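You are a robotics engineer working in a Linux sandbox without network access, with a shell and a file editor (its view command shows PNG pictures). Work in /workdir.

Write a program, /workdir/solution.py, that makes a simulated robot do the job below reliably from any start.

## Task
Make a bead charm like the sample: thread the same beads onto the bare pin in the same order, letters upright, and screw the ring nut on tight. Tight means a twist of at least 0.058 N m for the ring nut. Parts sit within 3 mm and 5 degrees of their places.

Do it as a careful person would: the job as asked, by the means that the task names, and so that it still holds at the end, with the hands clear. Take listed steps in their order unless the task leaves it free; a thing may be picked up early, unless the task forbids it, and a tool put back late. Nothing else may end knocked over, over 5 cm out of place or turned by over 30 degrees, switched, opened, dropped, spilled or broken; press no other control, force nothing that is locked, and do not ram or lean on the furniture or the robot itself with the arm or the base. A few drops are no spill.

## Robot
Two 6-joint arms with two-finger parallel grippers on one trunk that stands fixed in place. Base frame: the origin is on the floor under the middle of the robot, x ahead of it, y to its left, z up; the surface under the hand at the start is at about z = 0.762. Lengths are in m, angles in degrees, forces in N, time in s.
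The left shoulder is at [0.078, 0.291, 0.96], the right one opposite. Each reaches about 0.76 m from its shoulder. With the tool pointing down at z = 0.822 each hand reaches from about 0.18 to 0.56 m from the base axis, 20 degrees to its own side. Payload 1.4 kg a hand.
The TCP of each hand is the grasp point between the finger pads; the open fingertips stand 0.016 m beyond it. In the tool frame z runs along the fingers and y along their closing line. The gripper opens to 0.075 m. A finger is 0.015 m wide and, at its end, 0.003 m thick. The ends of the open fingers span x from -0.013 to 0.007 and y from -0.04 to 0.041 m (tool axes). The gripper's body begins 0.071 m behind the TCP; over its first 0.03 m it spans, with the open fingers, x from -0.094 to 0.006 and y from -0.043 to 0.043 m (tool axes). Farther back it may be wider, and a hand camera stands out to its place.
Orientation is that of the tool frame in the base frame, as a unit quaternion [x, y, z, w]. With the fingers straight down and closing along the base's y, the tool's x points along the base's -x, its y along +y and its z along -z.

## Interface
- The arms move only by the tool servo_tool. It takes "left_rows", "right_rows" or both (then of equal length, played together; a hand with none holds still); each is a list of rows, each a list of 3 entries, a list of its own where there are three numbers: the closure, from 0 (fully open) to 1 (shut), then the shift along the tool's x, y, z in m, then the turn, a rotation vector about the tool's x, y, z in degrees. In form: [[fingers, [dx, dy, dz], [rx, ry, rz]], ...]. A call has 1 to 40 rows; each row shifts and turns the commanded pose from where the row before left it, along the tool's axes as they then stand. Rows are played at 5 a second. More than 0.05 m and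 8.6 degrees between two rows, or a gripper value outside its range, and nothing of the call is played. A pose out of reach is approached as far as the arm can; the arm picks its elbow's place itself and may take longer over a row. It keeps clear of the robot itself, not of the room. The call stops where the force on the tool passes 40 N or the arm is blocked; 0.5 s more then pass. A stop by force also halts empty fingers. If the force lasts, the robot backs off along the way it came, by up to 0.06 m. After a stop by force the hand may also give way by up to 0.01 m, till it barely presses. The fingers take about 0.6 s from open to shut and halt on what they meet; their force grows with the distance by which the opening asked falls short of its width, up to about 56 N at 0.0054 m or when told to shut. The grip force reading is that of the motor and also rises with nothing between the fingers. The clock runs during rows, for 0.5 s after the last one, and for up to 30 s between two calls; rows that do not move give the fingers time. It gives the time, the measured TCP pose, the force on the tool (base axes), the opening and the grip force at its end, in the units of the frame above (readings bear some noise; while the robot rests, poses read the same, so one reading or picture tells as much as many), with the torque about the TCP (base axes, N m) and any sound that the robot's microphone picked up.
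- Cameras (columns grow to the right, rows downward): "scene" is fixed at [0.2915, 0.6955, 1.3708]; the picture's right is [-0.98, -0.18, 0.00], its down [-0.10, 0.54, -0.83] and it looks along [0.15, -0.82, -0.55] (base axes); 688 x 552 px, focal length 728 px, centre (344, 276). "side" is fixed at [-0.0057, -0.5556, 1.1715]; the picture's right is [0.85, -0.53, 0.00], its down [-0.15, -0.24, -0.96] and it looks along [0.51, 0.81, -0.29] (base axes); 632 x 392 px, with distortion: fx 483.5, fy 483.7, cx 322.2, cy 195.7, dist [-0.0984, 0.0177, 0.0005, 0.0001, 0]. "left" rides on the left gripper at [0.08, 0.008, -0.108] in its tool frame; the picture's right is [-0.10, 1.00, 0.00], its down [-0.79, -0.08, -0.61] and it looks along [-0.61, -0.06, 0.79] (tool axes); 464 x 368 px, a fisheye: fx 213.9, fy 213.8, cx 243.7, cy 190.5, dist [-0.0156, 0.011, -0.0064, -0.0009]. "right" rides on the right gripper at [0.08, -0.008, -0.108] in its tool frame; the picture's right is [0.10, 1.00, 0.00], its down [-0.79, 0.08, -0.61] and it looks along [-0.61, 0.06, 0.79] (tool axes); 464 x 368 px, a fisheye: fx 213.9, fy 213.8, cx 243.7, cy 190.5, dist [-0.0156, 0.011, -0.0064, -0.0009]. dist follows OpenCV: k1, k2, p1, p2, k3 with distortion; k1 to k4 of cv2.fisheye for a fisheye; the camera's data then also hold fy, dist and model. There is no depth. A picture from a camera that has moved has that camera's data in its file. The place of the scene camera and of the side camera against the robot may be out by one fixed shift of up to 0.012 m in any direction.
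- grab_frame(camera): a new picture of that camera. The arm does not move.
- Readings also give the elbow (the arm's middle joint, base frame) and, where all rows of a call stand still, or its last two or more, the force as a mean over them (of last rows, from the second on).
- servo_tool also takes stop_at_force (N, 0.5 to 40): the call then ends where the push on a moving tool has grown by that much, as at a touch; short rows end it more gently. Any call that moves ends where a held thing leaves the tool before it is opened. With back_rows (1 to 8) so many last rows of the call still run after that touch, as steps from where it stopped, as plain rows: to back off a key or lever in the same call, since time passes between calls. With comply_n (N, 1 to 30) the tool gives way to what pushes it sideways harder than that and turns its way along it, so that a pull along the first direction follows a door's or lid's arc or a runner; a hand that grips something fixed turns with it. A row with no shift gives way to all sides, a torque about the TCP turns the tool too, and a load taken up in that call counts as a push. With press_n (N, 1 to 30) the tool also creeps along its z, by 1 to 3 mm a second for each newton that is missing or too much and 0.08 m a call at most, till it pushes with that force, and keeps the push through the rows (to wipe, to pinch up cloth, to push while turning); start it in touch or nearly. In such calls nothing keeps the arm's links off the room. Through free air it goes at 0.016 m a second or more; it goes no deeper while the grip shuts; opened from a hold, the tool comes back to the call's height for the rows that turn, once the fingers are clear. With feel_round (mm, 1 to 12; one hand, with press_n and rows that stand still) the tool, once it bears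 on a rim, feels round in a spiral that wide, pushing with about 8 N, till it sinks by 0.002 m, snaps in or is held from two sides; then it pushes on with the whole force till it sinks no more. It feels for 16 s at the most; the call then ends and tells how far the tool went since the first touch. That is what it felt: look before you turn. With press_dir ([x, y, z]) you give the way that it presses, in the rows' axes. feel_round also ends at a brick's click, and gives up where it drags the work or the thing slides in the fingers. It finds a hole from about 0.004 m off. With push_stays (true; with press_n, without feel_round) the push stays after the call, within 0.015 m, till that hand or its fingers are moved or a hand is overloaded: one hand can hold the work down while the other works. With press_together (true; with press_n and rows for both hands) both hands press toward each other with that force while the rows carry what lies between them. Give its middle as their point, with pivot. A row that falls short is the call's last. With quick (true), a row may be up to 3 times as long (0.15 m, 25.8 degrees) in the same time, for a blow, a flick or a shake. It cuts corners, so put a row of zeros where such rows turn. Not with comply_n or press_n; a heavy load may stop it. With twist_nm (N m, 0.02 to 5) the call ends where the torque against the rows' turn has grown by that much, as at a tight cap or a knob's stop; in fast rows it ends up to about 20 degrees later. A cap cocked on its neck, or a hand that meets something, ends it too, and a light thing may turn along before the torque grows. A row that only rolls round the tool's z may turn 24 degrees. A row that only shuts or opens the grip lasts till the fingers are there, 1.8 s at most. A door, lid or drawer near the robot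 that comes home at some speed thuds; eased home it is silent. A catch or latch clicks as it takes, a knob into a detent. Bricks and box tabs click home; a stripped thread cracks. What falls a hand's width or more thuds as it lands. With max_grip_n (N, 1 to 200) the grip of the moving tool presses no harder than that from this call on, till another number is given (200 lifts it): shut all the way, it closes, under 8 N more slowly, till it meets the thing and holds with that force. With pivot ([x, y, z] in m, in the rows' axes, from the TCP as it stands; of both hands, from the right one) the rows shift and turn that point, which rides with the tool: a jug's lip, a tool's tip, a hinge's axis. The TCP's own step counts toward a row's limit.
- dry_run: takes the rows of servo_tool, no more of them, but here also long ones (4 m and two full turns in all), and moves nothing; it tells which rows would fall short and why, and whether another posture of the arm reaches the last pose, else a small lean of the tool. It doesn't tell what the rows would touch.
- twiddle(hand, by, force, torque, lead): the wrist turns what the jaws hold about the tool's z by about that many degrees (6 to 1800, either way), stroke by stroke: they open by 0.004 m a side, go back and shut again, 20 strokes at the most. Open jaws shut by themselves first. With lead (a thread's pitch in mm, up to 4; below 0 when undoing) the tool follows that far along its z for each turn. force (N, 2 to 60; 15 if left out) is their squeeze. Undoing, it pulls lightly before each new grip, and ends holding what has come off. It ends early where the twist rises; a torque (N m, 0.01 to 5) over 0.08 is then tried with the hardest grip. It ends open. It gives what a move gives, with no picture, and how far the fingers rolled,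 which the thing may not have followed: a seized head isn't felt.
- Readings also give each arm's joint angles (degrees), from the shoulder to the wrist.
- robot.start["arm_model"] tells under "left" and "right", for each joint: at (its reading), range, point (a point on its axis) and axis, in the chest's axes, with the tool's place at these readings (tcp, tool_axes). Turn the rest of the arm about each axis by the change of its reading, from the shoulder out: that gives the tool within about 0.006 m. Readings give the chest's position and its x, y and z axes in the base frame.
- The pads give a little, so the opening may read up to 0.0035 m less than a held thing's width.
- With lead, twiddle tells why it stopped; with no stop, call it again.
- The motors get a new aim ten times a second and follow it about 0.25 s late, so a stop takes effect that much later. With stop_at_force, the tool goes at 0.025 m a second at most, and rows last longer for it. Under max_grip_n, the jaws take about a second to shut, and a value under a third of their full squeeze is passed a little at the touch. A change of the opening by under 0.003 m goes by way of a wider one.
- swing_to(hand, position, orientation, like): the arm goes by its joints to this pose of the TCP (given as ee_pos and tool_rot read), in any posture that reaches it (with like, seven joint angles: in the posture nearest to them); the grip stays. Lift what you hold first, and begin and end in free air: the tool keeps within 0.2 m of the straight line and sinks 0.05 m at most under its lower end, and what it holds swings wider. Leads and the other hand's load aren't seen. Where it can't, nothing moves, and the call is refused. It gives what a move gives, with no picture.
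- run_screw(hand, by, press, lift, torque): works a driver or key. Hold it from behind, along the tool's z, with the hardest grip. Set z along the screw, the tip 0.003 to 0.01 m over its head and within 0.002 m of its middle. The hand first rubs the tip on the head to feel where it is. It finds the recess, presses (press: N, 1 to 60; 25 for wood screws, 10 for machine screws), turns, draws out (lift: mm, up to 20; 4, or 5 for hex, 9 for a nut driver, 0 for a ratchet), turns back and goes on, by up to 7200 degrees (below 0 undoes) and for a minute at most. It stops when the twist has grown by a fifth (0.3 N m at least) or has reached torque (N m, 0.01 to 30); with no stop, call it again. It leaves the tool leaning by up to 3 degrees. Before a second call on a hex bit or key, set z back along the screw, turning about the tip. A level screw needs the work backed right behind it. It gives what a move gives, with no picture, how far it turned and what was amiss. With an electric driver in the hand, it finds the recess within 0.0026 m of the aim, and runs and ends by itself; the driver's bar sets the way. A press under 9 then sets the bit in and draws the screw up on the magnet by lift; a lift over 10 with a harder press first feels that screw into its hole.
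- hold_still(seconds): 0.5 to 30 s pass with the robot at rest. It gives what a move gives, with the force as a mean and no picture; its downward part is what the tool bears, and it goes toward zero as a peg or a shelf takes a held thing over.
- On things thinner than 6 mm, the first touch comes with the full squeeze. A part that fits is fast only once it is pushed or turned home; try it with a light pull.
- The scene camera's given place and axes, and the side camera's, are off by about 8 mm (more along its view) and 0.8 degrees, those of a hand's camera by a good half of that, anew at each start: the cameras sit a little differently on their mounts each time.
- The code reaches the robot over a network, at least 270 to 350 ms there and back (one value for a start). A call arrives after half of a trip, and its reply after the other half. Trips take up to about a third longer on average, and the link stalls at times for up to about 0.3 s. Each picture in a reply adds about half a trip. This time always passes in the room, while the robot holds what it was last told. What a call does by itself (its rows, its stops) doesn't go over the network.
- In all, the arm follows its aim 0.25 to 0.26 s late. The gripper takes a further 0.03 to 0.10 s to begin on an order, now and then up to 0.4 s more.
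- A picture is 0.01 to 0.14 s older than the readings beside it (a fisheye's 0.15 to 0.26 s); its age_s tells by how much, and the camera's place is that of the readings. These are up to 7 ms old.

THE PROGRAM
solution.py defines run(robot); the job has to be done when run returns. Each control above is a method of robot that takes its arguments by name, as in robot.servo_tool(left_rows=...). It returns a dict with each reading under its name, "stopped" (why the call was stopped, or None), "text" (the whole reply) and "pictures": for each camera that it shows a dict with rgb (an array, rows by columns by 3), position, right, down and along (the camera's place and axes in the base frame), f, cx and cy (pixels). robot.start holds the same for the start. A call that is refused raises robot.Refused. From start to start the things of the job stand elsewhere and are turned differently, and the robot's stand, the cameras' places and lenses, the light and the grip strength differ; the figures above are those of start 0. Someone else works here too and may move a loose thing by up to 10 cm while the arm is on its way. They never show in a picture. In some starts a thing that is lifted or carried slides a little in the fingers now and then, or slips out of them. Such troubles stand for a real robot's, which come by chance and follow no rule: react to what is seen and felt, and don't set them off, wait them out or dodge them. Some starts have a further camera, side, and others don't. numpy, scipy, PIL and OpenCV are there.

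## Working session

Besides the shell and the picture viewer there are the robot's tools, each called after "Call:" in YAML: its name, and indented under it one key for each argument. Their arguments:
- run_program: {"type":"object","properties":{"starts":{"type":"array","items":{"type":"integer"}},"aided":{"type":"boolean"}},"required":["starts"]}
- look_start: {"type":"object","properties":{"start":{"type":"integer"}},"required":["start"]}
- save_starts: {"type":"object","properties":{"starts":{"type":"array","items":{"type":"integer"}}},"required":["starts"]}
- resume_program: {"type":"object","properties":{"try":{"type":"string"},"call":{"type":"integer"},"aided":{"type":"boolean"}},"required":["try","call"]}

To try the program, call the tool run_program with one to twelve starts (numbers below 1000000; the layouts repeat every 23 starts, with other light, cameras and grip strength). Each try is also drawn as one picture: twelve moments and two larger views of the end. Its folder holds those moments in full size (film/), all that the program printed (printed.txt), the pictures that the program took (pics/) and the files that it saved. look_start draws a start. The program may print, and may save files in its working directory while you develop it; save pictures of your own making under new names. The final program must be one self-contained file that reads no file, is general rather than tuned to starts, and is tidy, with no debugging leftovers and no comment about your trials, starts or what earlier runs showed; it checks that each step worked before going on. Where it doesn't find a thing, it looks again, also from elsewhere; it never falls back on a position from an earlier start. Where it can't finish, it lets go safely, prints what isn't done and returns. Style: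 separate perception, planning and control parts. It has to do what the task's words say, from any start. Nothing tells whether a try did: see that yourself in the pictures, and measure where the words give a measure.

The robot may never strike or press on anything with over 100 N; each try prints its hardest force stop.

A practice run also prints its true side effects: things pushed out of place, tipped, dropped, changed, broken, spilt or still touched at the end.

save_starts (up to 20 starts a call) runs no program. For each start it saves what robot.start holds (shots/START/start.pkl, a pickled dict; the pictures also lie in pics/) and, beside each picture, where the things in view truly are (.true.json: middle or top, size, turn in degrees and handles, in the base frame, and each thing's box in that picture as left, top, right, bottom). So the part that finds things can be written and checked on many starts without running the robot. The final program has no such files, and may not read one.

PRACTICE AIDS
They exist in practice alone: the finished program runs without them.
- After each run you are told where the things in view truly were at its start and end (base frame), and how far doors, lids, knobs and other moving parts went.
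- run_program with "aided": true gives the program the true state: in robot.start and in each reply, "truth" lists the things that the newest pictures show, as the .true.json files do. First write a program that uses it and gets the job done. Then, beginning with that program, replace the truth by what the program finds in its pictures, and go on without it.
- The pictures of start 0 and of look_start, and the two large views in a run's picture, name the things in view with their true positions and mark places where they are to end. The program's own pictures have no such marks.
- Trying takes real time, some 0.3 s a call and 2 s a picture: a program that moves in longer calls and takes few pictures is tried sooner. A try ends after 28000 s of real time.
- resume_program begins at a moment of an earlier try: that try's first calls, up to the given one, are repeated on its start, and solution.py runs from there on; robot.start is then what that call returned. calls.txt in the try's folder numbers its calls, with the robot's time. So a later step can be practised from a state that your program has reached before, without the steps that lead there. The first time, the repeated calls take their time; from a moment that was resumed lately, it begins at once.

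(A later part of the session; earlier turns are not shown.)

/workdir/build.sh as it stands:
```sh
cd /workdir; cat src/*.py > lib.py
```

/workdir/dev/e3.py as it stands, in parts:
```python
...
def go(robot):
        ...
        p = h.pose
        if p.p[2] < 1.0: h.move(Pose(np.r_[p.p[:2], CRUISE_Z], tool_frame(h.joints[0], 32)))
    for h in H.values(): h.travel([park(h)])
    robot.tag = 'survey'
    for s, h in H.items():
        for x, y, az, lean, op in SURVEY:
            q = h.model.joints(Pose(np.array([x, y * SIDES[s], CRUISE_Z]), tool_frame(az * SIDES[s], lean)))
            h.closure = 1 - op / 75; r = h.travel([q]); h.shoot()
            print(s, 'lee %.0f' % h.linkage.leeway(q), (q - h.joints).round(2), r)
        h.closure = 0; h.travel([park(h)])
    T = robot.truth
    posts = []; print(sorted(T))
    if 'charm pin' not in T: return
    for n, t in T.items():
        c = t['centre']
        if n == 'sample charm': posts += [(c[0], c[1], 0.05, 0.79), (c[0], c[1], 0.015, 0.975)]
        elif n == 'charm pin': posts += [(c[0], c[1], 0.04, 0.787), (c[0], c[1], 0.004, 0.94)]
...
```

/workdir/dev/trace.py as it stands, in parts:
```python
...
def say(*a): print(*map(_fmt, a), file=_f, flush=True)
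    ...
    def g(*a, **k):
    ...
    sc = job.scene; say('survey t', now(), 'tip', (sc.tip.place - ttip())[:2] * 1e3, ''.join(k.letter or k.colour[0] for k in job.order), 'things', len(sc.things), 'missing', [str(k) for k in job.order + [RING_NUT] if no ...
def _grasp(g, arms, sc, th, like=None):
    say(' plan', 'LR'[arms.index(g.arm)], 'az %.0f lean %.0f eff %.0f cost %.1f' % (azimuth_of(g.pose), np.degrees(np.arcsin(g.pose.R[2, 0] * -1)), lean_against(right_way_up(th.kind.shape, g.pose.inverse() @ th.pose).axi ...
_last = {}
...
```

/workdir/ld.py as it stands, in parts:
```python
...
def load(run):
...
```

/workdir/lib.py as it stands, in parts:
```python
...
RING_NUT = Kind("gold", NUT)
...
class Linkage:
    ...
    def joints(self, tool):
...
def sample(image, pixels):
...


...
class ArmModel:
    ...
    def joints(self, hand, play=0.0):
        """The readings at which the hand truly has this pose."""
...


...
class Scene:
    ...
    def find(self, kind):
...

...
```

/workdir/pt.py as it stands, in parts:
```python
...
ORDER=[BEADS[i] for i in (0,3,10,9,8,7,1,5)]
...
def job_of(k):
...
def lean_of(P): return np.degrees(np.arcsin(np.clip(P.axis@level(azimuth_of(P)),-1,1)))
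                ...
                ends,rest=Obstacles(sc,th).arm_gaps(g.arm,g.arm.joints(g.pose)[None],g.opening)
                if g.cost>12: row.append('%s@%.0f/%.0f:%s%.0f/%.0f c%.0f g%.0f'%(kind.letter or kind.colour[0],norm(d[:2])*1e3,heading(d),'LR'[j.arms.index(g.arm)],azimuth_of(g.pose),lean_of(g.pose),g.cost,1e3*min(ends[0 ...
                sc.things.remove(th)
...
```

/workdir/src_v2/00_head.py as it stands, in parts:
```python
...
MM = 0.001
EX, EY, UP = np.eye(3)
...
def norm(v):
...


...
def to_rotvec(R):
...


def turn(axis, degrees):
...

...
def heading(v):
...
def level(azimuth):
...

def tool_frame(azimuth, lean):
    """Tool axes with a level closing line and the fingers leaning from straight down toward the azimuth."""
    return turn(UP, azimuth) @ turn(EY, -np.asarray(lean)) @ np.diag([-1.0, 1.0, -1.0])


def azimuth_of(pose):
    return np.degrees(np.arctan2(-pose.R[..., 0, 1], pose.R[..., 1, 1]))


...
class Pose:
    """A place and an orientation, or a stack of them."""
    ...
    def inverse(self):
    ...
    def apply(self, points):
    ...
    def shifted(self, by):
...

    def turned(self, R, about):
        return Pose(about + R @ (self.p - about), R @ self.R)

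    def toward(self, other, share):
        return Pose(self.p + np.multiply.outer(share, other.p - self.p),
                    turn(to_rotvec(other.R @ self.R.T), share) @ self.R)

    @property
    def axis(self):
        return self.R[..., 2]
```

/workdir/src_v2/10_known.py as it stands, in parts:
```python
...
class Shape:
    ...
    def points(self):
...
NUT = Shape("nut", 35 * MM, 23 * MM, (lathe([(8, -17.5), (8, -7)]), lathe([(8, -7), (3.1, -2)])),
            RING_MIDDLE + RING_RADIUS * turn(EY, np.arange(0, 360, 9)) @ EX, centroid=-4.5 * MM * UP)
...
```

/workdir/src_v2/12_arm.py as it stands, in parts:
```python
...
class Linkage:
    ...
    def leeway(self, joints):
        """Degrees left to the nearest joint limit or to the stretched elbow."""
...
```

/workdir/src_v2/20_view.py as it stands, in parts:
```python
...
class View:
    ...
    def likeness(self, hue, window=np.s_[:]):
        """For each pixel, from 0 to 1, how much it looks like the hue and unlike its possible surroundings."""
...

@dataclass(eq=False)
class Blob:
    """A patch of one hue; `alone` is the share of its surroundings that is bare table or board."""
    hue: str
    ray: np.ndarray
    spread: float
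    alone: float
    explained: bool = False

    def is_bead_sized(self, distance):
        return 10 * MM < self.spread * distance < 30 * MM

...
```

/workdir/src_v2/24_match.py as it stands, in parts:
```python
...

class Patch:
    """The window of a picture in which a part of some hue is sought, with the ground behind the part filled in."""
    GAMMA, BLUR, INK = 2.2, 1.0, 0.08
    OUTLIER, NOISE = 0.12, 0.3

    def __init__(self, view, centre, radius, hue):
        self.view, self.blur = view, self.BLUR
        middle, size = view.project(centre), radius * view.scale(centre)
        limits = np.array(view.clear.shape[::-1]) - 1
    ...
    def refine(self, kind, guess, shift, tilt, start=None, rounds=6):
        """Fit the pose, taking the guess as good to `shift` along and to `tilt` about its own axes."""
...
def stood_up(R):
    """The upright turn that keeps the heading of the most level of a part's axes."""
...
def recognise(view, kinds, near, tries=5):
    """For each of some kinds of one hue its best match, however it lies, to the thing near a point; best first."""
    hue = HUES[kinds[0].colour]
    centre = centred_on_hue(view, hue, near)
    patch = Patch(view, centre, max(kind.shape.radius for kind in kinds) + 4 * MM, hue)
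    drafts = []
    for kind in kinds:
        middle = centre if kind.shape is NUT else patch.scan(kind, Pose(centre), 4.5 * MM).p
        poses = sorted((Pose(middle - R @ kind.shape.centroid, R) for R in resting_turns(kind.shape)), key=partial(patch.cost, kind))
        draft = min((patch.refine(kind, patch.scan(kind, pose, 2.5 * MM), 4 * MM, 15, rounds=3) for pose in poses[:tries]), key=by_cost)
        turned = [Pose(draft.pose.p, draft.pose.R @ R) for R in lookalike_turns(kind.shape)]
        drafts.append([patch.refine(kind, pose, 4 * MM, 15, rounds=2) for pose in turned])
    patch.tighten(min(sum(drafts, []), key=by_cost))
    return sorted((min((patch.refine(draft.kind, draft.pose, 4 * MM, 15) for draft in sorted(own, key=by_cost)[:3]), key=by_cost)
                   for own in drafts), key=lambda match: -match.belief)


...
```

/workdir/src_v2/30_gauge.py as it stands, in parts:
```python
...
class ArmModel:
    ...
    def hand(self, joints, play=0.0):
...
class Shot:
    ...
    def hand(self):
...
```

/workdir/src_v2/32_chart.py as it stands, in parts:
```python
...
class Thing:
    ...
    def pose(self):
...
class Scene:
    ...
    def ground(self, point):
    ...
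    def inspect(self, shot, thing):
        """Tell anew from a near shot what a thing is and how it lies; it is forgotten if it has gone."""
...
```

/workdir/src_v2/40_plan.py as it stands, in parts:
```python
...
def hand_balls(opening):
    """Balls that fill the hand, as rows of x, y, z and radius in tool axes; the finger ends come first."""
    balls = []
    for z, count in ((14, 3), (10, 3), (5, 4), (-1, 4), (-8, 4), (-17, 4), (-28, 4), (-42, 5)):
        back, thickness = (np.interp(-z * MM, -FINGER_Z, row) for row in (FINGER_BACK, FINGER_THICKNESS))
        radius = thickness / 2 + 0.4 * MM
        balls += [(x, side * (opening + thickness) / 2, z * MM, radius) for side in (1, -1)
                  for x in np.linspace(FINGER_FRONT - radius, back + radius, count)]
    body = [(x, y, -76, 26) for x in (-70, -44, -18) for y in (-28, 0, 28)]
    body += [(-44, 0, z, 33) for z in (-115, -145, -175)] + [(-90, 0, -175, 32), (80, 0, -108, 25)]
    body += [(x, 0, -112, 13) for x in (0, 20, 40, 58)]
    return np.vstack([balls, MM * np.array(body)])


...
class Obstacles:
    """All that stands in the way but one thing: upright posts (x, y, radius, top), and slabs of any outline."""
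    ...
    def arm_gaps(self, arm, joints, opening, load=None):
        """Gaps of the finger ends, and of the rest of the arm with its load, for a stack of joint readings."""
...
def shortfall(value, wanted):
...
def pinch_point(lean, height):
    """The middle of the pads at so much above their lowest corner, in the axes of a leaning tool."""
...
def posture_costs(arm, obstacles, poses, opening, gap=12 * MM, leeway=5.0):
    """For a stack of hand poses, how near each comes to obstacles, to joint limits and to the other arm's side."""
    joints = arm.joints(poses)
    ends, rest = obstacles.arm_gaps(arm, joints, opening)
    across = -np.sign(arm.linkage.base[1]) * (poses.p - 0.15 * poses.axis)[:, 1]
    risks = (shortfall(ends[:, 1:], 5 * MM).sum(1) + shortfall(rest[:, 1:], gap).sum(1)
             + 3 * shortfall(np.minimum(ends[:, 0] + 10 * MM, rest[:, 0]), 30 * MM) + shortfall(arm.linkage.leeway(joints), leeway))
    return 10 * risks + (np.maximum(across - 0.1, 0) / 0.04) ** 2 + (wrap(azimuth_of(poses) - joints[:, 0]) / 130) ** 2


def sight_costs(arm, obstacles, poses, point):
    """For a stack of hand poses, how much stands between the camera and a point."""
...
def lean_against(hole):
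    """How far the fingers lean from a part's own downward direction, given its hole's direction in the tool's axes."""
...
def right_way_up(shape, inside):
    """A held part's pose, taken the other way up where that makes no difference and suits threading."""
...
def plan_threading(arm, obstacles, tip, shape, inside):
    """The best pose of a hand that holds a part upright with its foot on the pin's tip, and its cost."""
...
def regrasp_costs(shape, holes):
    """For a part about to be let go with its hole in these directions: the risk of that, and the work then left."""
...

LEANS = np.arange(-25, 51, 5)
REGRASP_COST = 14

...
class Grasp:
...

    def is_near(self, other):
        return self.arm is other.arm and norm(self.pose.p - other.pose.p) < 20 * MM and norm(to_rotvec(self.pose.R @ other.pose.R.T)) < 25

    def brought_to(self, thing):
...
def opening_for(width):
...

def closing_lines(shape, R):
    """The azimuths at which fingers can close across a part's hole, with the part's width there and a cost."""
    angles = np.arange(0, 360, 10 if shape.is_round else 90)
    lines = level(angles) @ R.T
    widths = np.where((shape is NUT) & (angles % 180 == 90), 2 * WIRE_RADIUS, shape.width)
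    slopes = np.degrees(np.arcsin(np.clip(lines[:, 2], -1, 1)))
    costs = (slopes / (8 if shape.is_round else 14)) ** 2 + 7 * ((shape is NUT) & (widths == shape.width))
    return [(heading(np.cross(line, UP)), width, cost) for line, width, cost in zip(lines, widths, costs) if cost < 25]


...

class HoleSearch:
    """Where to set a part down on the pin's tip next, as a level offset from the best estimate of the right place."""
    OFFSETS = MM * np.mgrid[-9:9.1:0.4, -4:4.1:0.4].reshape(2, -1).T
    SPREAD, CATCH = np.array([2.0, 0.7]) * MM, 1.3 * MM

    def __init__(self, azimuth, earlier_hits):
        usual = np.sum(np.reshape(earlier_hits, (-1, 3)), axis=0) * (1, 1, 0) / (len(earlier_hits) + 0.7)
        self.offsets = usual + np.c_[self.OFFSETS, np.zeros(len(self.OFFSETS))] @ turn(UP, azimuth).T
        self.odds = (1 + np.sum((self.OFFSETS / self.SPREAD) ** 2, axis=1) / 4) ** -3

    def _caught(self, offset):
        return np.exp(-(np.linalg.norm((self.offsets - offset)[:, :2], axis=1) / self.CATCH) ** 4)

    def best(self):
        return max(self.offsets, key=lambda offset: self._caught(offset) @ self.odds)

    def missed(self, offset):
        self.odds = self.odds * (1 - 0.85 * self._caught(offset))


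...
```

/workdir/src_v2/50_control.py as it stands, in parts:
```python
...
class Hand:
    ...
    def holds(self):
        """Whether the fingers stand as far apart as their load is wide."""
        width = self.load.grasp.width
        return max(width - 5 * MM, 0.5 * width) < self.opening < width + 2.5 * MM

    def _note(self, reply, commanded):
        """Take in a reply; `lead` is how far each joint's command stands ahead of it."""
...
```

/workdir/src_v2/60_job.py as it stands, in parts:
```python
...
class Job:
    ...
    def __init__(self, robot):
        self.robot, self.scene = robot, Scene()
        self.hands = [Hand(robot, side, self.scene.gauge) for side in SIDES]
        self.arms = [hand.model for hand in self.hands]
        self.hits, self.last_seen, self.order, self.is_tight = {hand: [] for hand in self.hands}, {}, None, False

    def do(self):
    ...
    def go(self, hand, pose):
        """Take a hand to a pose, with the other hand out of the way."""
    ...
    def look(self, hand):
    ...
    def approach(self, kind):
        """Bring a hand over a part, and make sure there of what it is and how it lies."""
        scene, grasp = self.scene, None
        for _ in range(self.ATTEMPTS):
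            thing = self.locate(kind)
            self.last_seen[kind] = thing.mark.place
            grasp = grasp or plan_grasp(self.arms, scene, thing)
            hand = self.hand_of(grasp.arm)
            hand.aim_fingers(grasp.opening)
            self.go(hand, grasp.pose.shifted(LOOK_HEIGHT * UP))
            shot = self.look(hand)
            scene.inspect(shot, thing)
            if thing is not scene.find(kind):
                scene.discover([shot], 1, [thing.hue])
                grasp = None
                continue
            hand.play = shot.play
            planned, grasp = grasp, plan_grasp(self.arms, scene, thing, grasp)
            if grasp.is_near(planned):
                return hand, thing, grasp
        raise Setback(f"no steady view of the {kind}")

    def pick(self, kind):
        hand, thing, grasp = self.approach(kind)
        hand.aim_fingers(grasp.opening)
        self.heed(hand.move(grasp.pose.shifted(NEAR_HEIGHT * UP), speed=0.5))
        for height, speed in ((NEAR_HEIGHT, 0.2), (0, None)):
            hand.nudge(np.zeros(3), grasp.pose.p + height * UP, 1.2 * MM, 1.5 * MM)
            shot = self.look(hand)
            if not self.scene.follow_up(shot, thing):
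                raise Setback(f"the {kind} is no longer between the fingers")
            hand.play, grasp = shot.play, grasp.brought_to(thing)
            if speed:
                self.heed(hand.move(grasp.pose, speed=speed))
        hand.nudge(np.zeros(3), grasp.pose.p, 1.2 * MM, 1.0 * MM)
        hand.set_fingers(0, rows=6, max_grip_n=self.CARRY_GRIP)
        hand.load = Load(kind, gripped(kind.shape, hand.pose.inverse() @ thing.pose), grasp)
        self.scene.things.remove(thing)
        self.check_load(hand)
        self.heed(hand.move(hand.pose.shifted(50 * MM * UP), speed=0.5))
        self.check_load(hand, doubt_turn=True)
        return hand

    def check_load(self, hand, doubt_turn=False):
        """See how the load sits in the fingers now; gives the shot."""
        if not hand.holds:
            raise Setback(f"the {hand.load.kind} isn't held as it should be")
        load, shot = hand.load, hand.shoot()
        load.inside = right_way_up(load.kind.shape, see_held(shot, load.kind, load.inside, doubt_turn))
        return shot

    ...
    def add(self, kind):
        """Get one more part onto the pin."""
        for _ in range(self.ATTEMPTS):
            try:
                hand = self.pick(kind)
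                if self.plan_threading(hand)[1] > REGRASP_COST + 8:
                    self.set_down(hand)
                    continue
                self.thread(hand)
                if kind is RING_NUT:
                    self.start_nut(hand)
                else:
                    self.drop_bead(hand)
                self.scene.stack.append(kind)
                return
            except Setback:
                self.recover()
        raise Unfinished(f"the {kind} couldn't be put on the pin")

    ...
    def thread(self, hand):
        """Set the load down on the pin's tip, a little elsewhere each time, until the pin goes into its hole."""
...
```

```bash
cd /workdir; cat > ed.py <<'E'
def _p(path): return path if '/' in path else '/workdir/src/'+path+('' if path.endswith('.py') else '.py')
def sub(path, a, b, n=1):
    path=_p(path); s=open(path).read(); assert s.count(a)>=1, (path,a); open(path,'w').write(s.replace(a,b) if n==0 else s.replace(a,b,n))
def between(path, a, b, new):
    path=_p(path); s=open(path).read(); i=s.index(a); j=s.index(b,i) if b else len(s); open(path,'w').write(s[:i]+new+s[j:])
E
python - <<'E'
from ed import *
sub('40_plan','''(-17, 4), (-28, 4), (-42, 5)):''','''(-17, 4), (-28, 4), (-42, 5), (-55, 5)):''')
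between('40_plan','''    body = [(x, y, -76, 26)''','''    return np.vstack([balls, MM''','''    body = [(x, y, -75, 12) for x in np.linspace(-86, -2, 5) for y in (-34, 0, 34)]
    body += [(-44, 0, z, 32) for z in (-105, -135, -170)] + [(-82, 0, -97, 15), (-90, 0, -175, 32), (80, 0, -108, 24)]
    body += [(x, 0, -118, 12) for x in (-4, 16, 36, 56)]
''')
between('00_head','def tool_frame','def azimuth_of','''def tool_frame(azimuth, lean, roll=0):
    """Tool axes with the fingers leaning from straight down toward the azimuth, and a closing line that rises by `roll`."""
    return turn(UP, azimuth) @ turn(EX, roll) @ turn(EY, -np.asarray(lean)) @ np.diag([-1.0, 1.0, -1.0])


''')
between('40_plan','@dataclass(eq=False)\nclass Grasp','    @property\n    def opening','''@dataclass(eq=False)
class Grasp:
    """An arm, its hand's pose at a part, the part's pose and its width between the fingers; only a square grasp can thread."""
    arm: ArmModel
    pose: Pose
    part: Pose
    width: float
    is_square: bool
    cost: float

''')
sub('40_plan','''    def is_near(self, other):
        return self.arm is other.arm and norm(self.pose.p - other.pose.p) < 20 * MM and norm(to_rotvec(self.pose.R @ other.pose.R.T)) < 25
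''','''    def likeness(self, arm, poses):
        """From 0 to 1, how much an arm's poses are like this grasp."""
        turns, shifts = np.linalg.norm(to_rotvec(poses.R @ self.pose.R.T), axis=-1), np.linalg.norm(poses.p - self.pose.p, axis=-1)
        return (arm is self.arm) * np.exp(-(turns / 20) ** 2 - (shifts / (20 * MM)) ** 2)
''')
between('40_plan','def closing_lines','class HoleSearch','''def closing_lines(shape, R, room):
    """The ways to close the fingers on a part whose handle has so much room under it, cheapest first.

    Each is a cost, an azimuth, a roll, how far the pads reach below the handle, the part's width, and whether the grip is square.
    """
    ways, gripped_points = [], shape.points if shape.wire is None else shape.points[shape.points[:, 2] > -1.5 * MM]
    for azimuth, roll in product(heading(stood_up(R)[:, 0]) + np.arange(0, 360, 10), ROLLS):
        line = tool_frame(azimuth, 0, roll)[:, 1] @ R
        askew = np.degrees(np.arccos(min(norm(line[:2]) if shape.is_round else np.abs(line[:2]).max(), 1)))
        width = np.ptp(gripped_points @ line)
        depth = min(room - 1.7 * MM - opening_for(width) / 2 * np.sin(np.radians(abs(roll))), 0.72 * room, 8.2 * MM)
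        cost = (askew / 8) ** 2 if askew < SQUARE else 2 + (min(askew, 30) / 20) ** 2
        cost += (roll / 12) ** 2 + 20 * shortfall(depth, 4.3 * MM) + 7 * (shape is NUT and width > 10 * MM)
        ways.append((cost, azimuth, roll, depth, width, askew < SQUARE))
    return sorted(ways, key=lambda way: way[0] + REGRASP_COST * (not way[-1]))


LOOK_HEIGHT, NEAR_HEIGHT = 45 * MM, 20 * MM


def plan_grasp(arms, scene, thing, like=None, unlike=()):
    """The cheapest way to take a thing, counting what follows, and staying close to one grasp and away from others."""
    shape, obstacles, at_pin = thing.kind.shape, Obstacles(scene, thing), Obstacles(scene, scene.tip)
    handle, put_downs = thing.pose.apply(shape.handle), tool_frame(np.array([[-110], [110]]), LEANS).reshape(-1, 3, 3)
    leans, heights, best = np.arange(20, 91, 7), (0, NEAR_HEIGHT, LOOK_HEIGHT), None
    threading = {arm: [plan_threading(arm, at_pin, scene.tip.place, shape, Pose(np.zeros(3), tool_frame(0, lean).T))[1]
                       for lean in leans] for arm in arms}
    for (cost, azimuth, roll, depth, width, is_square), arm in product(closing_lines(shape, thing.R, handle[2] - scene.ground(handle)), arms):
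        if best and cost + REGRASP_COST * (not is_square) > best.cost:
            break
        R, pinches = tool_frame(azimuth, LEANS, roll), np.array([pinch_point(lean, depth) for lean in LEANS])
        poses = Pose(handle - (R @ pinches[..., None])[..., 0], R)
        holes = np.array([right_way_up(shape, pose.inverse() @ thing.pose).axis for pose in poses])
        later = REGRASP_COST + regrasp_costs(shape, holes @ put_downs.transpose(0, 2, 1)).min(0)
        at_once = np.interp(lean_against(holes), leans, threading[arm], np.inf, np.inf) if is_square else np.inf
        costs = cost + np.minimum(at_once, later) + np.minimum(((LEANS - 35) / 14) ** 2, 2.5)
        costs += sum(10 * other.likeness(arm, poses) for other in unlike) + (6 - 6 * like.likeness(arm, poses) if like else 0)
        costs += np.mean([sight_costs(arm, obstacles, poses.shifted(z * UP), handle) for z in heights], axis=0)
        costs += np.max([posture_costs(arm, obstacles, poses.shifted(z * UP), opening_for(width)) for z in heights], axis=0)
        if not best or costs.min() < best.cost:
            best = Grasp(arm, poses[np.argmin(costs)], thing.pose, width, is_square, costs.min())
    return best


''')
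sub('40_plan','''LEANS = np.arange(-25, 51, 5)
REGRASP_COST = 14''','''LEANS, ROLLS = np.arange(-25, 51, 5), (-20, -10, 0, 10, 20)
SQUARE, REGRASP_COST = 12, 14''')
sub('40_plan',"shortfall(arm.linkage.leeway(joints), leeway))","shortfall(left, leeway) + 5 * (left < 0))")
sub('40_plan',"    ends, rest = obstacles.arm_gaps(arm, joints, opening)\n    across","    (ends, rest), left = obstacles.arm_gaps(arm, joints, opening), arm.linkage.leeway(joints)\n    across")
sub('./pt.py',"azimuth_of(g.pose),lean_of(g.pose),g.cost,","azimuth_of(g.pose),lean_of(g.pose),np.degrees(np.arcsin(g.pose.R[2,1])),'' if g.is_square else '*',g.cost,")
sub('./pt.py',"%s%.0f/%.0f c%.0f","%s%.0f/%.0f/%.0f%s c%.0f")
E
sh build.sh; python pt.py
```

```text
0 
1 b@54/-16:L16/10/0 c31 g14
2 E@46/-11:R-25/10/-10* c38 g10
3 
4 A@302/108:L89/40/0* c22 g141
5 A@53/92:L-80/40/0 c20 g8
6 
7 K@47/148:L-47/40/0 c21 g7
8 
9 K@72/54:L-72/35/-10* c25 g29
10 
11 A@152/45:L-20/35/0 c24 g80
12 p@57/5:L-94/35/-10 c12 g16
13 t@331/117:R99/45/-10 c51 g177
14 A@57/24:L-54/35/-10 c18 g13
15 E@43/-109:L-100/-10/20* c27 g25 | M@52/22:L-6/0/-10* c22 g21
16 
17 
18 
19 M@40/67:R65/-5/-20* c32 g19
20 
21 E@325/58:L1/35/10* c18 g218
22 M@282/100:L-11/-10/10 c15 g189
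207 [178  14   5   6   3   1] 0.9278213920224692
```

```bash
cd /workdir; cat > pt2.py <<'E'
from pt import *
import lib
def show(k,i):
    j=job_of(k); sc=j.scene
    for kind in ORDER[:i]:
        if sc.find(kind): sc.things.remove(sc.find(kind))
        sc.stack.append(kind)
    th=sc.find((ORDER+[RING_NUT])[i]); un=[]; print(k,th.kind,th.pose.p*1e3,'pin',sc.tip.place[:2]*1e3,'sample',sc.sample[:2]*1e3,th.t['yaw'],th.t['tilt'])
    for n in range(3):
        g=plan_grasp(j.arms,sc,th,None,un*5); un.append(g); ob=Obstacles(sc,th); P=Pose(g.pose.p+np.outer([0,.02,.045],UP),np.tile(g.pose.R,(3,1,1))); q=g.arm.joints(P)
        e,r=ob.arm_gaps(g.arm,q,g.opening)
        print('  %s%.0f/%.0f/%.0f%s c%.0f'%('LR'[j.arms.index(g.arm)],azimuth_of(g.pose),lean_of(g.pose),np.degrees(np.arcsin(g.pose.R[2,1])),'' if g.is_square else '*',g.cost),'ends',(e.min(0)*1e3).round()[:4],'rest',(r.min(0)*1e3).round(),'lee %.0f'%g.arm.linkage.leeway(q).min(),'sight',sight_costs(g.arm,ob,P,th.pose.p).round(),'post',posture_costs(g.arm,ob,P,g.opening).round(),q[0].round())
for a in sys.argv[1:]: show(*map(int,a.split(',')))
E
python pt2.py 1,0 2,2 13,1 19,5 15,2 11,4 9,3 7,3 5,4
```

```text
1 black disc bead [512.  40. 768.] pin [460.  55.] sample [676. -43.] 96.0 0
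  L16/10/0 c31 ends [ 34.   4.  76. 256.] rest [ 14.   6.  76. 193. 219.  22.] lee 1 sight [0. 0. 0.] post [11.  9. 14.] [-29.  71.  37.  64.  -7. -45.]
  L-54/10/0 c33 ends [ 32.   2.  84. 250.] rest [ 14.   5.  84. 204. 239.  22.] lee 1 sight [0. 0. 0.] post [16.  9. 14.] [-30.  71.  38.  62.   4.  23.]
  R36/30/10 c40 ends [ 28.   1.  82. 252.] rest [  7.  10.  88. 208. 218.  20.] lee 19 sight [0. 0. 0.] post [24. 17. 17.] [ 34.  58.  66.  26. -10.   3.]
2 green letter bead [ 505. -104.  771.] pin [460. -95.] sample [ 613. -134.] -145.0 0
  R-25/10/-10* c38 ends [ 24.   4.  71. 260.] rest [ 10.  12.  69. 195. 225.  21.] lee 2 sight [2. 2. 1.] post [14. 11. 13.] [25. 70. 38. 72. 14. 49.]
  R5/15/10* c51 ends [ 23.   0.  75. 268.] rest [  8.   5.  80. 208. 201.  21.] lee 25 sight [1. 0. 0.] post [28. 15. 15.] [20. 50. 78. 34. -5. 17.]
  L-45/30/-20* c62 ends [ 17.   3.  73. 255.] rest [  4.  15.  46. 185. 218.  18.] lee 2 sight [3. 1. 0.] post [26. 20. 24.] [-36.  74.  36.  41.  22.  -2.]
13 teal barrel bead [311. 251. 773.] pin [460. -45.] sample [ 668. -134.] 19.0 0
  R99/45/-10 c51 ends [310. 122.  30.  -4.] rest [177.  11.  12.  -3.  79.  16.] lee 25 sight [0. 0. 0.] post [48. 39. 10.] [ 62.  57.  75.   5. -19. -33.]
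  R89/45/10 c69 ends [306. 119.  24.  -4.] rest [176.  16.  12.  -3. 101.  16.] lee 18 sight [0. 0. 0.] post [51. 42. 10.] [ 59.  63.  63.  16. -28. -16.]
  L-91/-15/-20* c71 ends [296. 109.  13.  -3.] rest [152.  33.  12.   2. 108.  14.] lee 23 sight [15. 10. 10.] post [34. 33. 11.] [-24.  38. 110.  56.  -6.  68.]
19 pink letter bead [476. -58. 773.] pin [460. -95.] sample [ 629. -176.] 85.0 15
  R65/-5/-20* c32 ends [ 25.   5.  12. 237.] rest [ 19.  13.  14. 148. 213.  18.] lee 14 sight [0. 0. 0.] post [4. 1. 1.] [ 40.  63.  57.  56.  20. -25.]
  L65/-5/-20* c33 ends [ 25.   5.  12. 237.] rest [ 19.  13.  14. 148. 213.  18.] lee 18 sight [0. 0. 0.] post [4. 1. 1.] [ -36.   52.   80.   28.    1. -100.]
  L-115/45/0* c42 ends [ 23.   2.  23. 248.] rest [  9.   3.  11. 121. 229.  14.] lee 3 sight [0. 0. 0.] post [24. 12.  7.] [-31.  74.  37.  63.  45.  81.]
15 green letter bead [446.  64. 774.] pin [460. 105.] sample [ 452. -111.] -160.0 19
  L-100/-10/20* c27 ends [ 25.   4. 119. 324.] rest [ 27.  19. 123. 269. 178.  16.] lee 32 sight [0. 0. 0.] post [1. 1. 0.] [-43.  46.  91.  32. -19.  57.]
  R70/40/0* c27 ends [ 25.   5. 115. 321.] rest [ 16.   7. 117. 301. 200.  21.] lee 33 sight [0. 0. 0.] post [9. 7. 7.] [ 39.  46.  92.   6. -19. -25.]
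  L60/45/-10* c29 ends [ 24.   3. 111. 324.] rest [ 15.  17. 113. 297. 173.  16.] lee 8 sight [0. 0. 0.] post [10.  8.  8.] [ -44.   51.   83.   51.  -46. -110.]
11 orange letter bead [618.  62. 771.] pin [510. -45.] sample [ 624. -266.] 70.0 90
  L-20/35/0 c24 ends [115.  52.   9. 157.] rest [ 80.  23.  17. 128. 249.  21.] lee 14 sight [0. 0. 0.] post [0. 0. 0.] [-23.  64.  56.  25.  -2.  -3.]
  L20/40/0* c26 ends [119.  46.   8. 158.] rest [ 27.  20.  16. 135. 236.  20.] lee 8 sight [0. 0. 0.] post [1. 1. 1.] [-29.  70.  45.  36. -29. -41.]
  R-0/45/10* c26 ends [113.  47.  13. 167.] rest [ 28.  37.  12. 150. 209.  16.] lee 6 sight [0. 0. 0.] post [0. 0. 0.] [36. 74. 40. 22. 18. 33.]
9 yellow letter bead [552. 113. 771.] pin [510.  55.] sample [ 571. -118.] -72.0 90
  L-72/35/-10* c25 ends [ 37.  18.   5. 212.] rest [ 29.  17.  15.  92. 267.  19.] lee 14 sight [0. 0. 0.] post [0. 0. 0.] [-13.  63.  56.  49.  34.  52.]
  L98/-5/0* c28 ends [ 39.  18.   6. 217.] rest [ 26.  16.  17. 146. 266.  21.] lee 5 sight [0. 0. 0.] post [1. 1. 1.] [ -15.   63.   55.   60.    5. -113.]
  L-102/40/10* c34 ends [ 42.  22.   3. 216.] rest [ 22.   7.  14.  89. 265.  18.] lee 20 sight [0. 0. 0.] post [6. 1. 1.] [-12.  58.  67.  45.  40.  90.]
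7 yellow letter bead [420. 130. 771.] pin [460. 105.] sample [656.  -6.] -147.0 0
  L-47/40/0 c21 ends [ 23.   4.  47. 350.] rest [  7.   9.  22. 325. 127.  20.] lee 43 sight [0. 0. 0.] post [19. 18. 18.] [-20.  25. 132. -14.  17.  21.]
  R133/5/-10* c27 ends [ 25.   5.  46. 353.] rest [ 18.  13.  47. 308. 144.  21.] lee 3 sight [1. 1. 1.] post [5. 5. 7.] [ 53.  71.  39.  60.  -3. -80.]
  R-17/45/10* c29 ends [ 26.   5.  46. 359.] rest [ 19.   5.  29. 343.  86.  16.] lee 21 sight [0. 0. 0.] post [9. 5. 5.] [59. 58. 69. 30. 41. 71.]
5 orange letter bead [458.  58. 774.] pin [460.   5.] sample [ 611. -168.] 110.0 20
  L-80/40/0 c20 ends [ 30.  11.  25. 235.] rest [  8.   8.  23.  94. 228.  21.] lee 38 sight [0. 0. 0.] post [18.  8.  8.] [-23.  40. 102.  13.  33.  50.]
  L70/0/-10* c23 ends [ 27.   6.  15. 226.] rest [ 24.  14.  18. 150. 216.  21.] lee 21 sight [0. 0. 0.] post [2. 2. 2.] [-27.  43.  92.  35.  -1. -97.]
  R90/-0/-20* c27 ends [ 35.  16.  19. 229.] rest [ 23.  22.  19. 156. 191.  19.] lee 11 sight [0. 0. 0.] post [2. 2. 2.] [ 50.  66.  50.  51.  15. -42.]
```

```bash
cd /workdir; python - <<'E'
from ed import *
sub('40_plan','''    risks = (shortfall(ends[:, 1:], 5 * MM).sum(1) + shortfall(rest[:, 1:], gap).sum(1)
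             + 3 * shortfall(np.minimum(ends[:, 0] + 10 * MM, rest[:, 0]), 30 * MM) + shortfall(left, leeway) + 5 * (left < 0))''',
'''    to_tall = np.minimum(ends[:, 0] + 10 * MM, rest[:, 0])
    risks = (shortfall(ends[:, 1:], 5 * MM).sum(1) + shortfall(rest[:, 1:], gap).sum(1) + 3 * shortfall(to_tall, 30 * MM)
             + 4 * shortfall(to_tall, 12 * MM) + shortfall(left, leeway) + 5 * (left < 0))''')
sub('24_match','''    return sorted((min((patch.refine(draft.kind, draft.pose, 4 * MM, 15) for draft in sorted(own, key=by_cost)[:3]), key=by_cost)
                   for own in drafts), key=lambda match: -match.belief)''','''    finals = [[patch.refine(draft.kind, draft.pose, 4 * MM, 15) for draft in sorted(own, key=by_odds)[:3]] for own in drafts]
    return sorted((min(own, key=by_odds) for own in finals), key=lambda match: -match.belief)''')
sub('24_match','''class Patch:''','''def by_odds(match):
    """Like `by_cost`, but slow to believe that a part stands on its head."""
    return match.cost * (1.15 if match.pose.axis[2] < -0.5 and not match.kind.shape.is_round else 1)


class Patch:''')
sub('50_control','''        width = self.load.grasp.width
        return max(width - 5 * MM, 0.5 * width) < self.opening < width + 2.5 * MM''','''        width = self.load.grasp.width
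        if not self.load.grasp.is_square:
            return 2 * MM < self.opening < width + 5 * MM
        return max(width - 5 * MM, 0.5 * width) < self.opening < width + 3 * MM''')
sub('60_job','''        self.hits, self.last_seen, self.order, self.is_tight = {hand: [] for hand in self.hands}, {}, None, False
''','''        self.hits, self.last_seen, self.tried_grasps = {hand: [] for hand in self.hands}, {}, []
        self.order, self.nut_hand, self.nut_height, self.is_tight = None, None, None, False
''')
sub('60_job','''grasp = grasp or plan_grasp(self.arms, scene, thing)
''','''grasp = grasp or plan_grasp(self.arms, scene, thing, None, self.tried_grasps)
''')
sub('60_job','''            self.go(hand, grasp.pose.shifted(LOOK_HEIGHT * UP))
            shot = self.look(hand)
            scene.inspect(shot, thing)
''','''            self.tried_grasps.append(grasp)
            self.go(hand, grasp.pose.shifted(LOOK_HEIGHT * UP))
            shot = self.look(hand)
            scene.inspect(shot, thing)
''')
sub('60_job','''            planned, grasp = grasp, plan_grasp(self.arms, scene, thing, grasp)
            if grasp.is_near(planned):
                return hand, thing, grasp
''','''            planned = self.tried_grasps.pop()
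            grasp = plan_grasp(self.arms, scene, thing, planned, self.tried_grasps)
            if planned.likeness(grasp.arm, grasp.pose) > 0.2:
                self.tried_grasps.append(grasp)
                return hand, thing, grasp
''')
sub('60_job','''        self.check_load(hand, doubt_turn=True)
        return hand''','''        self.check_load(hand, doubt_turn=True)
        self.tried_grasps.clear()
        return hand''')
sub('60_job','''        load.inside = right_way_up(''','''        if load.grasp.is_square:
            load.inside = right_way_up(''')
sub('60_job','''if self.plan_threading(hand)[1] > REGRASP_COST + 8:''','''if not hand.load.grasp.is_square or self.plan_threading(hand)[1] > REGRASP_COST + 8:''')
sub('dev/trace.py','''def _grasp(g, arms, sc, th, like=None):
    say(' plan', 'LR'[arms.index(g.arm)], 'az %.0f lean %.0f eff %.0f cost %.1f' % (azimuth_of(g.pose), np.degrees(np.arcsin(g.pose.R[2, 0] * -1)),''','''def _grasp(g, arms, sc, th, like=None, un=()):
    say(' plan', 'LR'[arms.index(g.arm)], 'az %.0f lean %.0f%s eff %.0f cost %.1f' % (azimuth_of(g.pose), np.degrees(np.arcsin(g.pose.axis @ level(azimuth_of(g.pose)))), ('r%.0f' % np.degrees(np.arcsin(g.pose.R[2, 1])) if abs(g.pose.R[2, 1]) > .01 else '') + '*' * (not g.is_square),''')
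E
cat nb.sh mk.sh; sh mk.sh trace; python pt.py
```

```text
# brief notes: one line per part
for r in "$@"; do echo "#### $r"; awk '
/^==/{if(l)print l; l=$2" "$3":"; next}
/^ plan/{p=" "$2$4"/"$6"/c"$10; if($NF<0.5)p=p"(B"$NF")"; if(p!=lp)l=l p; lp=p; next}
/^  follow False/{l=l" FOLLOW-FAIL"; next}
/^  held/{if($2=="UNSEEN")l=l" unseen"; else {split($2,a,","); if(a[1]^2+a[3]^2>4||$4>3)l=l" slid("$2",a"$4","$8")"}; next}
/^  hover/{if($4!="True")l=l" notip"; e=$8; next}
/^  aim/{if(!(seen[NR-1]))l=l" ["e"]"; next}
/^   depth/{l=l" "int($2+.5)"/"int($4); next}
/^  stack/{l=l" s"$2; next}
/^  ring|^  twist|^  follow|^ range/{next}
{l=l" <"$0">"}
END{print l}' runs/$r/notes.txt; done
cd /workdir; cat src/*.py > lib.py; F=""; for n in "$@"; do F="$F dev/$n.py"; done; cat lib.py dev/log.py $F > solution.py
0 
1 b@54/-16:L16/10/0 c31 g14
2 E@46/-11:R-25/10/-10* c39 g10
3 
4 A@302/108:L89/40/0* c22 g141
5 A@53/92:L-80/45/0 c22 g14
6 
7 K@47/148:L-27/45/0* c22 g20
8 
9 K@72/54:L-72/35/-10* c25 g29
10 
11 A@152/45:L-20/35/0 c24 g80
12 p@57/5:L-94/35/-10 c12 g16
13 t@331/117:R99/45/-10 c51 g177
14 A@57/24:L-54/35/-10 c18 g13
15 E@43/-109:L-100/-10/20* c27 g25 | M@52/22:L-6/0/-10* c22 g21
16 
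17 
18 
19 M@40/67:R65/-5/-20* c32 g19
20 
21 E@325/58:L1/35/10* c18 g218
22 M@282/100:L-11/-10/10 c15 g189
207 [178  14   4   7   3   1] 0.918875697730244
```

Call:
run_program:
  starts: [10,2]
  aided: true

```text
start 10: the program ran to its end; ended at 1362 s after 725 calls; force stops 0; side effects: none; picture: runs/021_start10/film.png
truly, at the start (base frame, m): black disc bead middle [0.316, 0.022, 0.768], turned 87.0 degrees; teal barrel bead middle [0.337, -0.119, 0.773], turned -111.0 degrees; green letter bead middle [0.61, 0.108, 0.771], turned -22.0 degrees; yellow letter bead middle [0.455, 0.062, 0.777], turned -113.0 degrees; orange letter bead middle [0.409, -0.001, 0.771], turned 25.0 degrees; pink letter bead middle [0.365, -0.198, 0.771], turned -42.0 degrees; white disc bead middle [0.294, 0.21, 0.768], turned -57.0 degrees; purple round bead middle [0.495, 0.075, 0.777], turned 153.0 degrees; ring nut middle [0.473, -0.194, 0.779], turned 11.0 degrees; yellow disc bead middle [0.338, 0.083, 0.774], turned -90.0 degrees; red round bead middle [0.393, 0.138, 0.777], turned -91.0 degrees; charm pin middle [0.46, -0.045, 0.855], turned -90.0 degrees; bead board middle [0.42, 0.138, 0.765], turned -90.0 degrees; white letter bead middle [0.449, 0.193, 0.777], turned -82.0 degrees; blue barrel bead middle [0.503, 0.138, 0.779], turned -99.0 degrees; sample charm middle [0.549, -0.249, 0.866], turned -83.0 degrees
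truly, at the end (base frame, m): black disc bead middle [0.46, -0.045, 0.796], turned 63.0 degrees; teal barrel bead middle [0.46, -0.045, 0.813], turned -117.0 degrees; green letter bead middle [0.46, -0.045, 0.833], turned -61.0 degrees; yellow letter bead middle [0.46, -0.045, 0.851], turned -148.0 degrees; orange letter bead middle [0.46, -0.045, 0.869], turned 9.0 degrees; pink letter bead middle [0.46, -0.045, 0.887], turned -87.0 degrees; white disc bead middle [0.46, -0.045, 0.902], turned -135.0 degrees; purple round bead middle [0.461, -0.045, 0.917], turned 117.0 degrees; ring nut middle [0.46, -0.045, 0.944], turned -32.0 degrees; folder middle [0.395, 0.429, 0.81], turned -88.0 degrees; folder middle [0.395, 0.433, 0.8], turned -93.0 degrees; folder middle [0.395, 0.451, 0.79], turned -85.0 degrees; folder middle [0.395, 0.441, 0.778], turned -92.0 degrees; folder middle [0.395, 0.445, 0.766], turned -87.0 degrees; red round bead middle [0.4, 0.134, 0.777], turned -92.0 degrees; white letter bead middle [0.456, 0.188, 0.777], turned -83.0 degrees
The charm is made and its nut is tight.

start 2: the program ran to its end; ended at 1399 s after 781 calls; force stops 0; side effects: none; picture: runs/021_start2/film.png
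truly, at the start (base frame, m): black disc bead middle [0.334, -0.04, 0.768], turned 70.0 degrees; teal barrel bead middle [0.447, -0.199, 0.773], turned 154.0 degrees; green letter bead middle [0.505, -0.104, 0.771], turned -145.0 degrees; yellow letter bead middle [0.381, -0.043, 0.771], turned 80.0 degrees; orange letter bead middle [0.515, -0.142, 0.771], turned 102.0 degrees; pink letter bead middle [0.291, 0.162, 0.771], turned 28.0 degrees; white disc bead middle [0.652, 0.013, 0.768], turned -157.0 degrees; purple round bead middle [0.638, 0.131, 0.771], turned -120.0 degrees; ring nut middle [0.397, -0.138, 0.779], turned -104.0 degrees; folder middle [0.395, 0.379, 0.81], turned -88.0 degrees; folder middle [0.395, 0.383, 0.8], turned -93.0 degrees; folder middle [0.395, 0.401, 0.79], turned -85.0 degrees; folder middle [0.395, 0.391, 0.778], turned -92.0 degrees; folder middle [0.395, 0.395, 0.766], turned -87.0 degrees; charm pin middle [0.46, -0.095, 0.855], turned -90.0 degrees; yellow disc bead middle [0.353, 0.025, 0.774], turned -90.0 degrees
truly, at the end (base frame, m): black disc bead middle [0.46, -0.096, 0.796], turned 60.0 degrees; teal barrel bead middle [0.46, -0.096, 0.813], turned 168.0 degrees; green letter bead middle [0.46, -0.095, 0.833], turned -142.0 degrees; yellow letter bead middle [0.46, -0.096, 0.851], turned 42.0 degrees; orange letter bead middle [0.46, -0.095, 0.869], turned 20.0 degrees; pink letter bead middle [0.46, -0.095, 0.887], turned -71.0 degrees; white disc bead middle [0.46, -0.095, 0.902], turned -158.0 degrees; purple round bead middle [0.46, -0.095, 0.917], turned -159.0 degrees; ring nut middle [0.46, -0.095, 0.944], turned 95.0 degrees; folder middle [0.395, 0.379, 0.81], turned -88.0 degrees; folder middle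 [0.395, 0.383, 0.8], turned -93.0 degrees; folder middle [0.395, 0.401, 0.79], turned -85.0 degrees; folder middle [0.395, 0.391, 0.778], turned -92.0 degrees; folder middle [0.395, 0.395, 0.766], turned -87.0 degrees; white letter bead middle [0.463, 0.135, 0.777], turned -82.0 degrees; charm pin middle [0.46, -0.095, 0.855], turned -90.0 degrees
The charm is made and its nut is tight.
```

```bash
cd /workdir; sh nb.sh 021_start10 021_start2; for r in 021_start10 021_start2; do echo $r; grep -E "^  (ring|twist)|^ range" runs/$r/notes.txt | awk '/ring/{printf " [az%s r%s/%s z%s/%s B%.1f]", $3,$5,$7,$9,$10,$12; next}{printf "\n%s", $0}' | cut -c1-200; echo; done
```

```text
#### 021_start10
 < read btEKAMwp 0.27> <survey t 40.80 tip 9.1,-8.1 btEKAMwp things 14 missing []>
black disc: R50/35/c0.0 [0.2,-0.4,0.0] 0/0 [0.9,0.2,0.7] 10/9 s-0.95 s0.65
teal barrel: R30/35/c0.0 [0.4,0.5,-0.4] 7/7 10/10 s-0.95 s0.24
green letter: L-24/35/c0.0 L-22/35/c0.2 [-3.5,0.6,2.0] 0/0 [-3.3,0.4,1.1] 0/0 [-4.1,0.6,-0.0] 1/0 [-3.9,0.6,-1.2] 0/-1 [-3.7,0.4,1.5] 2/4 [-3.5,0.2,2.1] 0/0 [-3.5,1.1,1.7] 8/9 9/11 s-0.95 s0.62
yellow letter: L-23/35/c0.0 L-21/35/c0.1 [-2.5,0.7,2.2] 6/8 9/11 s-0.96 s0.59
orange letter: R25/40r-10/c2.5 R27/40r-10/c2.6 [1.2,0.4,0.1] 4/3 12/11 s-0.72 s0.46
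pink letter: R51/35/c0.1 R48/35/c0.2 [-0.8,0.1,1.0] 0/0 [-0.6,0.2,1.1] 0/0 [-0.5,-0.2,3.0] -2/-1 [-1.2,-0.4,-0.9] 4/3 12/11 s0.44 < > jog> s-0.86 s0.63
white disc: L-50/35r10/c3.9 L-40/30/c11.4 <!! pick Setback stopped in row 4 (left hand): the held thing left the tool; the commanded pose is now the measured one> < > recover> L41/35/c6.0(B0.42) < gone> < > look_at> L60/35/c0.5 L60/35/c0.6 <!! check_load Setback the white disc bead isn't held as it should be> < > recover> < > look_at> R88/40/c0.4 R85/40/c0.6 <!! check_load Setback the white disc bead isn't held as it should be> < > recover> < > look_at> R130/40/c1.5 [-0.6,0.9,0.3] 0/0 [-1.2,1.2,1.9] 0/0 [-1.7,0.9,0.5] 0/0 [-0.7,1.3,1.0] 0/0 [-1.0,1.4,1.6] 6/7 10/11 s0.40 < > jog> s-0.50 s0.66
purple round: L-30/35/c0.0 [-5.1,0.5,3.5] 7/10 13/15 s-0.07 s0.70
ring nut: R20/35/c0.1 R13/35/c0.8 [-1.0,0.5,3.1] 0/0 [-2.9,1.1,4.2] 2/4 [-1.7,0.1,3.1] 5/4 < > look_at> < read btEKAMwp 0.24> <end t 1361.60 calls 726 cpu 188>
#### 021_start2
 < read btEKAMwp 0.19> <survey t 37.50 tip -4.0,4.7 btEKAMwp things 15 missing []>
black disc: R40/35/c0.0 [-0.3,-0.3,0.2] 1/0 [-0.6,0.5,0.8] 1/0 [-0.2,0.2,2.4] -1/0 [-0.3,-0.2,1.3] 8/8 10/11 s-0.95 s0.63
teal barrel: R10/35/c0.0 [-1.1,0.7,1.3] 6/7 11/12 s-0.95 s0.46
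green letter: R-26/10r-10*/c38.9 R-22/10r-10*/c35.0 FOLLOW-FAIL <!! pick Setback the green letter bead is no longer between the fingers> < > recover> R-22/10r-10*/c44.8 < gone> R47/30/c15.2(B0.46) R46/30/c15.5 FOLLOW-FAIL <!! pick Setback the green letter bead is no longer between the fingers> < > recover> L-56/45r-10/c22.6 <  ROUTE 1 11.4,8.0,265.1> L-55/45r-10/c22.7 slid(-1.6,-0.4,-1.5,a0,t10) [-1.4,0.6,2.1] 0/-2 [-1.8,0.4,1.3] 1/0 [-1.5,-0.4,0.7] 1/0 [-1.9,0.6,0.9] 1/0 [-1.7,0.2,2.2] 0/0 [0.1,-0.3,0.1] 1/0 [-1.1,-0.0,0.8] 6/5 9/8 s-0.96 s0.64
yellow letter: L-6/35/c0.2 L-4/35/c0.3 [-2.1,0.6,1.4] 1/0 [-3.2,1.3,0.0] 0/0 [-2.2,0.2,3.2] 0/0 [-2.4,0.7,2.4] 4/5 10/11 s0.32 < > jog> s0.42 < > jog> s-0.96 s0.55
orange letter: R105/45/c6.6 R103/45/c6.8 unseen slid(1.5,-0.0,1.4,a0,t0) [-0.5,-0.0,1.8] 6/8 10/11 s-0.91 s0.39
pink letter: R120/35/c0.3 R119/35/c0.3 [2.8,0.4,-1.4] 2/0 [2.8,1.2,-0.4] 1/0 [3.1,0.0,-0.0] 1/0 [3.9,0.8,-0.7] 1/0 [3.2,0.3,0.4] 1/0 [3.7,-0.1,2.1] 6/7 8/9 10/11 s-0.90 s0.64
white disc: L-50/45/c1.0 L-50/45/c0.8 [-2.8,0.5,1.4] 0/0 [-1.6,0.9,4.4] -2/0 [-2.4,0.6,2.4] 6/7 10/11 s0.45 < > jog> s0.43 < > jog> s0.42 < > jog> s0.44 < > jog> s0.78
purple round: L-12/35/c0.7 L-10/35/c1.6 [-3.9,0.1,2.8] -3/-2 [-3.4,0.9,2.1] -1/0 [-3.3,1.2,4.2] -1/0 [-2.9,1.6,4.0] 0/2 [-3.1,1.3,3.0] 2/3 [-4.1,0.2,2.1] 3/4 10/10 s-0.23 s0.74
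ring nut: R75/50/c1.9 R77/50/c2.1 [3.7,-0.3,1.3] 0/0 [3.0,-0.4,1.5] 3/4 < > look_at> < read btEKAMwp 0.14> <end t 1399.10 calls 782 cpu 199>
021_start10

 range -43.0,107.0
  twist by 45 end -14 op 3.70 3.70 F 27.80 
 range -43.0,107.0 [az107 r164/167 z946.32/949.00 B0.9]
  twist by 149 end -43 op 3.50 3.60 F 12.90  [az107 r135/138 z945.92/948.00 B0.7]
  twist by 149 end -42 op 3.70 3.70 F 13.60  [az107 r135/138 z945.41/948.00 B0.7]
  twist by 149 end -43 op 3.50 3.50 F 13.60  [az107 r132/138 z945.42/948.00 B0.6]
  twist by 149 end -43 op 3.70 3.70 F 12.80  [az107 r135/138 z944.96/947.00 B0.8]
  twist by 149 end -43 op 3.60 3.60 F 12.90  [az107 r136/138 z944.60/947.00 B0.8]
  twist by 150 end -43 op 14.30 14.30 F 8.20  [az107 r166/166 z944.39/946.00 B0.9]
  twist by 150 end -43 op 3.80 3.80 F 13.70  [az107 r132/138 z944.66/946.00 B0.7]
  twist by 150 end -43 op 3.50 3.50 F 12.70  [az107 r137/138 z944.55/946.00 B0.9]
  twist by 150 end -43 op 4.00 4.00 F 12.80  [az107 r137/139 z944.37/945.00 B0.8]
  twist by 149 end -43 op 3.50 3.50 F 12.80  [az107 r136/138 z944.35/945.00 B0.8]
  twist by 150 end -43 op 3.20 3.20 F 12.90  [az107 r134/138 z943.63/944.00 B0.7]
  twist by 150 end -11 op 3.40 3.70 F 13.00 d): the torque grew by the amount asked; t [az107 r167/172 z943.95/944.00 B0.8] [az-13 r171/172 z944.25/944.00 B0.8]
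  twist by 31 end -33 op 3.60 3.90 F 14.40 d): the torque grew by the amount asked; t [az107 r150/153 z944.13/944.00 B0.8]
  twist by 40 end 68 op 15.00 20.30 F 13.50  [az107 r144/148 z944.14/944.00 B0.7]

021_start2

 range -50.0,106.0
  twist by 45 end -15 op 3.40 3.90 F 25.60 
 range -50.0,106.0 [az106 r163/164 z947.00/949.00 B0.8]
  twist by 156 end -50 op 3.60 3.60 F 13.90  [az106 r129/129 z946.19/948.00 B0.7]
  twist by 156 end -50 op 3.70 3.70 F 15.50  [az106 r129/129 z945.67/948.00 B0.7]
  twist by 156 end -50 op 3.70 3.70 F 14.50  [az106 r129/129 z945.29/948.00 B0.6]
  twist by 155 end -50 op 3.90 3.80 F 14.40  [az106 r129/129 z944.97/947.00 B0.7]
  twist by 156 end -50 op 3.60 3.60 F 14.40  [az106 r129/130 z944.76/947.00 B0.7]
  twist by 156 end -50 op 3.80 3.80 F 13.00  [az106 r130/129 z944.63/946.00 B0.6]
  twist by 156 end -50 op 3.60 3.60 F 14.30  [az106 r128/129 z944.57/946.00 B0.6]
  twist by 156 end -50 op 3.70 3.70 F 14.60  [az106 r129/129 z944.44/946.00 B0.6]
  twist by 156 end -50 op 3.60 3.60 F 15.40  [az106 r129/129 z944.31/945.00 B0.6]
  twist by 155 end -50 op 3.90 3.90 F 14.70  [az106 r133/129 z944.29/945.00 B0.5]
  twist by 156 end -50 op 3.60 3.60 F 14.60  [az106 r130/129 z944.35/944.00 B0.4]
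  twist by 156 end -49 op 3.60 5.20 F 14.00  [az106 r138/139 z944.20/944.00 B0.7]
  twist by 155 end 42 op 12.00 5.00 F 0.10 d): the held thing left the tool; the comm [az106 r137/137 z944.10/944.00 B0.7]
  twist by 40 end 68 op 11.70 18.50 F 12.80  [az106 r128/129 z944.10/944.00 B0.6]
  twist by 40 end 68 op 10.00 11.00 F 27.80  [az106 r100/99 z944.11/944.00 B0.8]
  twist by 40 end 67 op 3.80 10.80 F 16.40  [az106 r97/95 z944.11/944.00 B0.8]
  twist by 40 end 65 op 3.80 8.90 F 15.00  [az106 r97/95 z944.08/944.00 B0.9]
```

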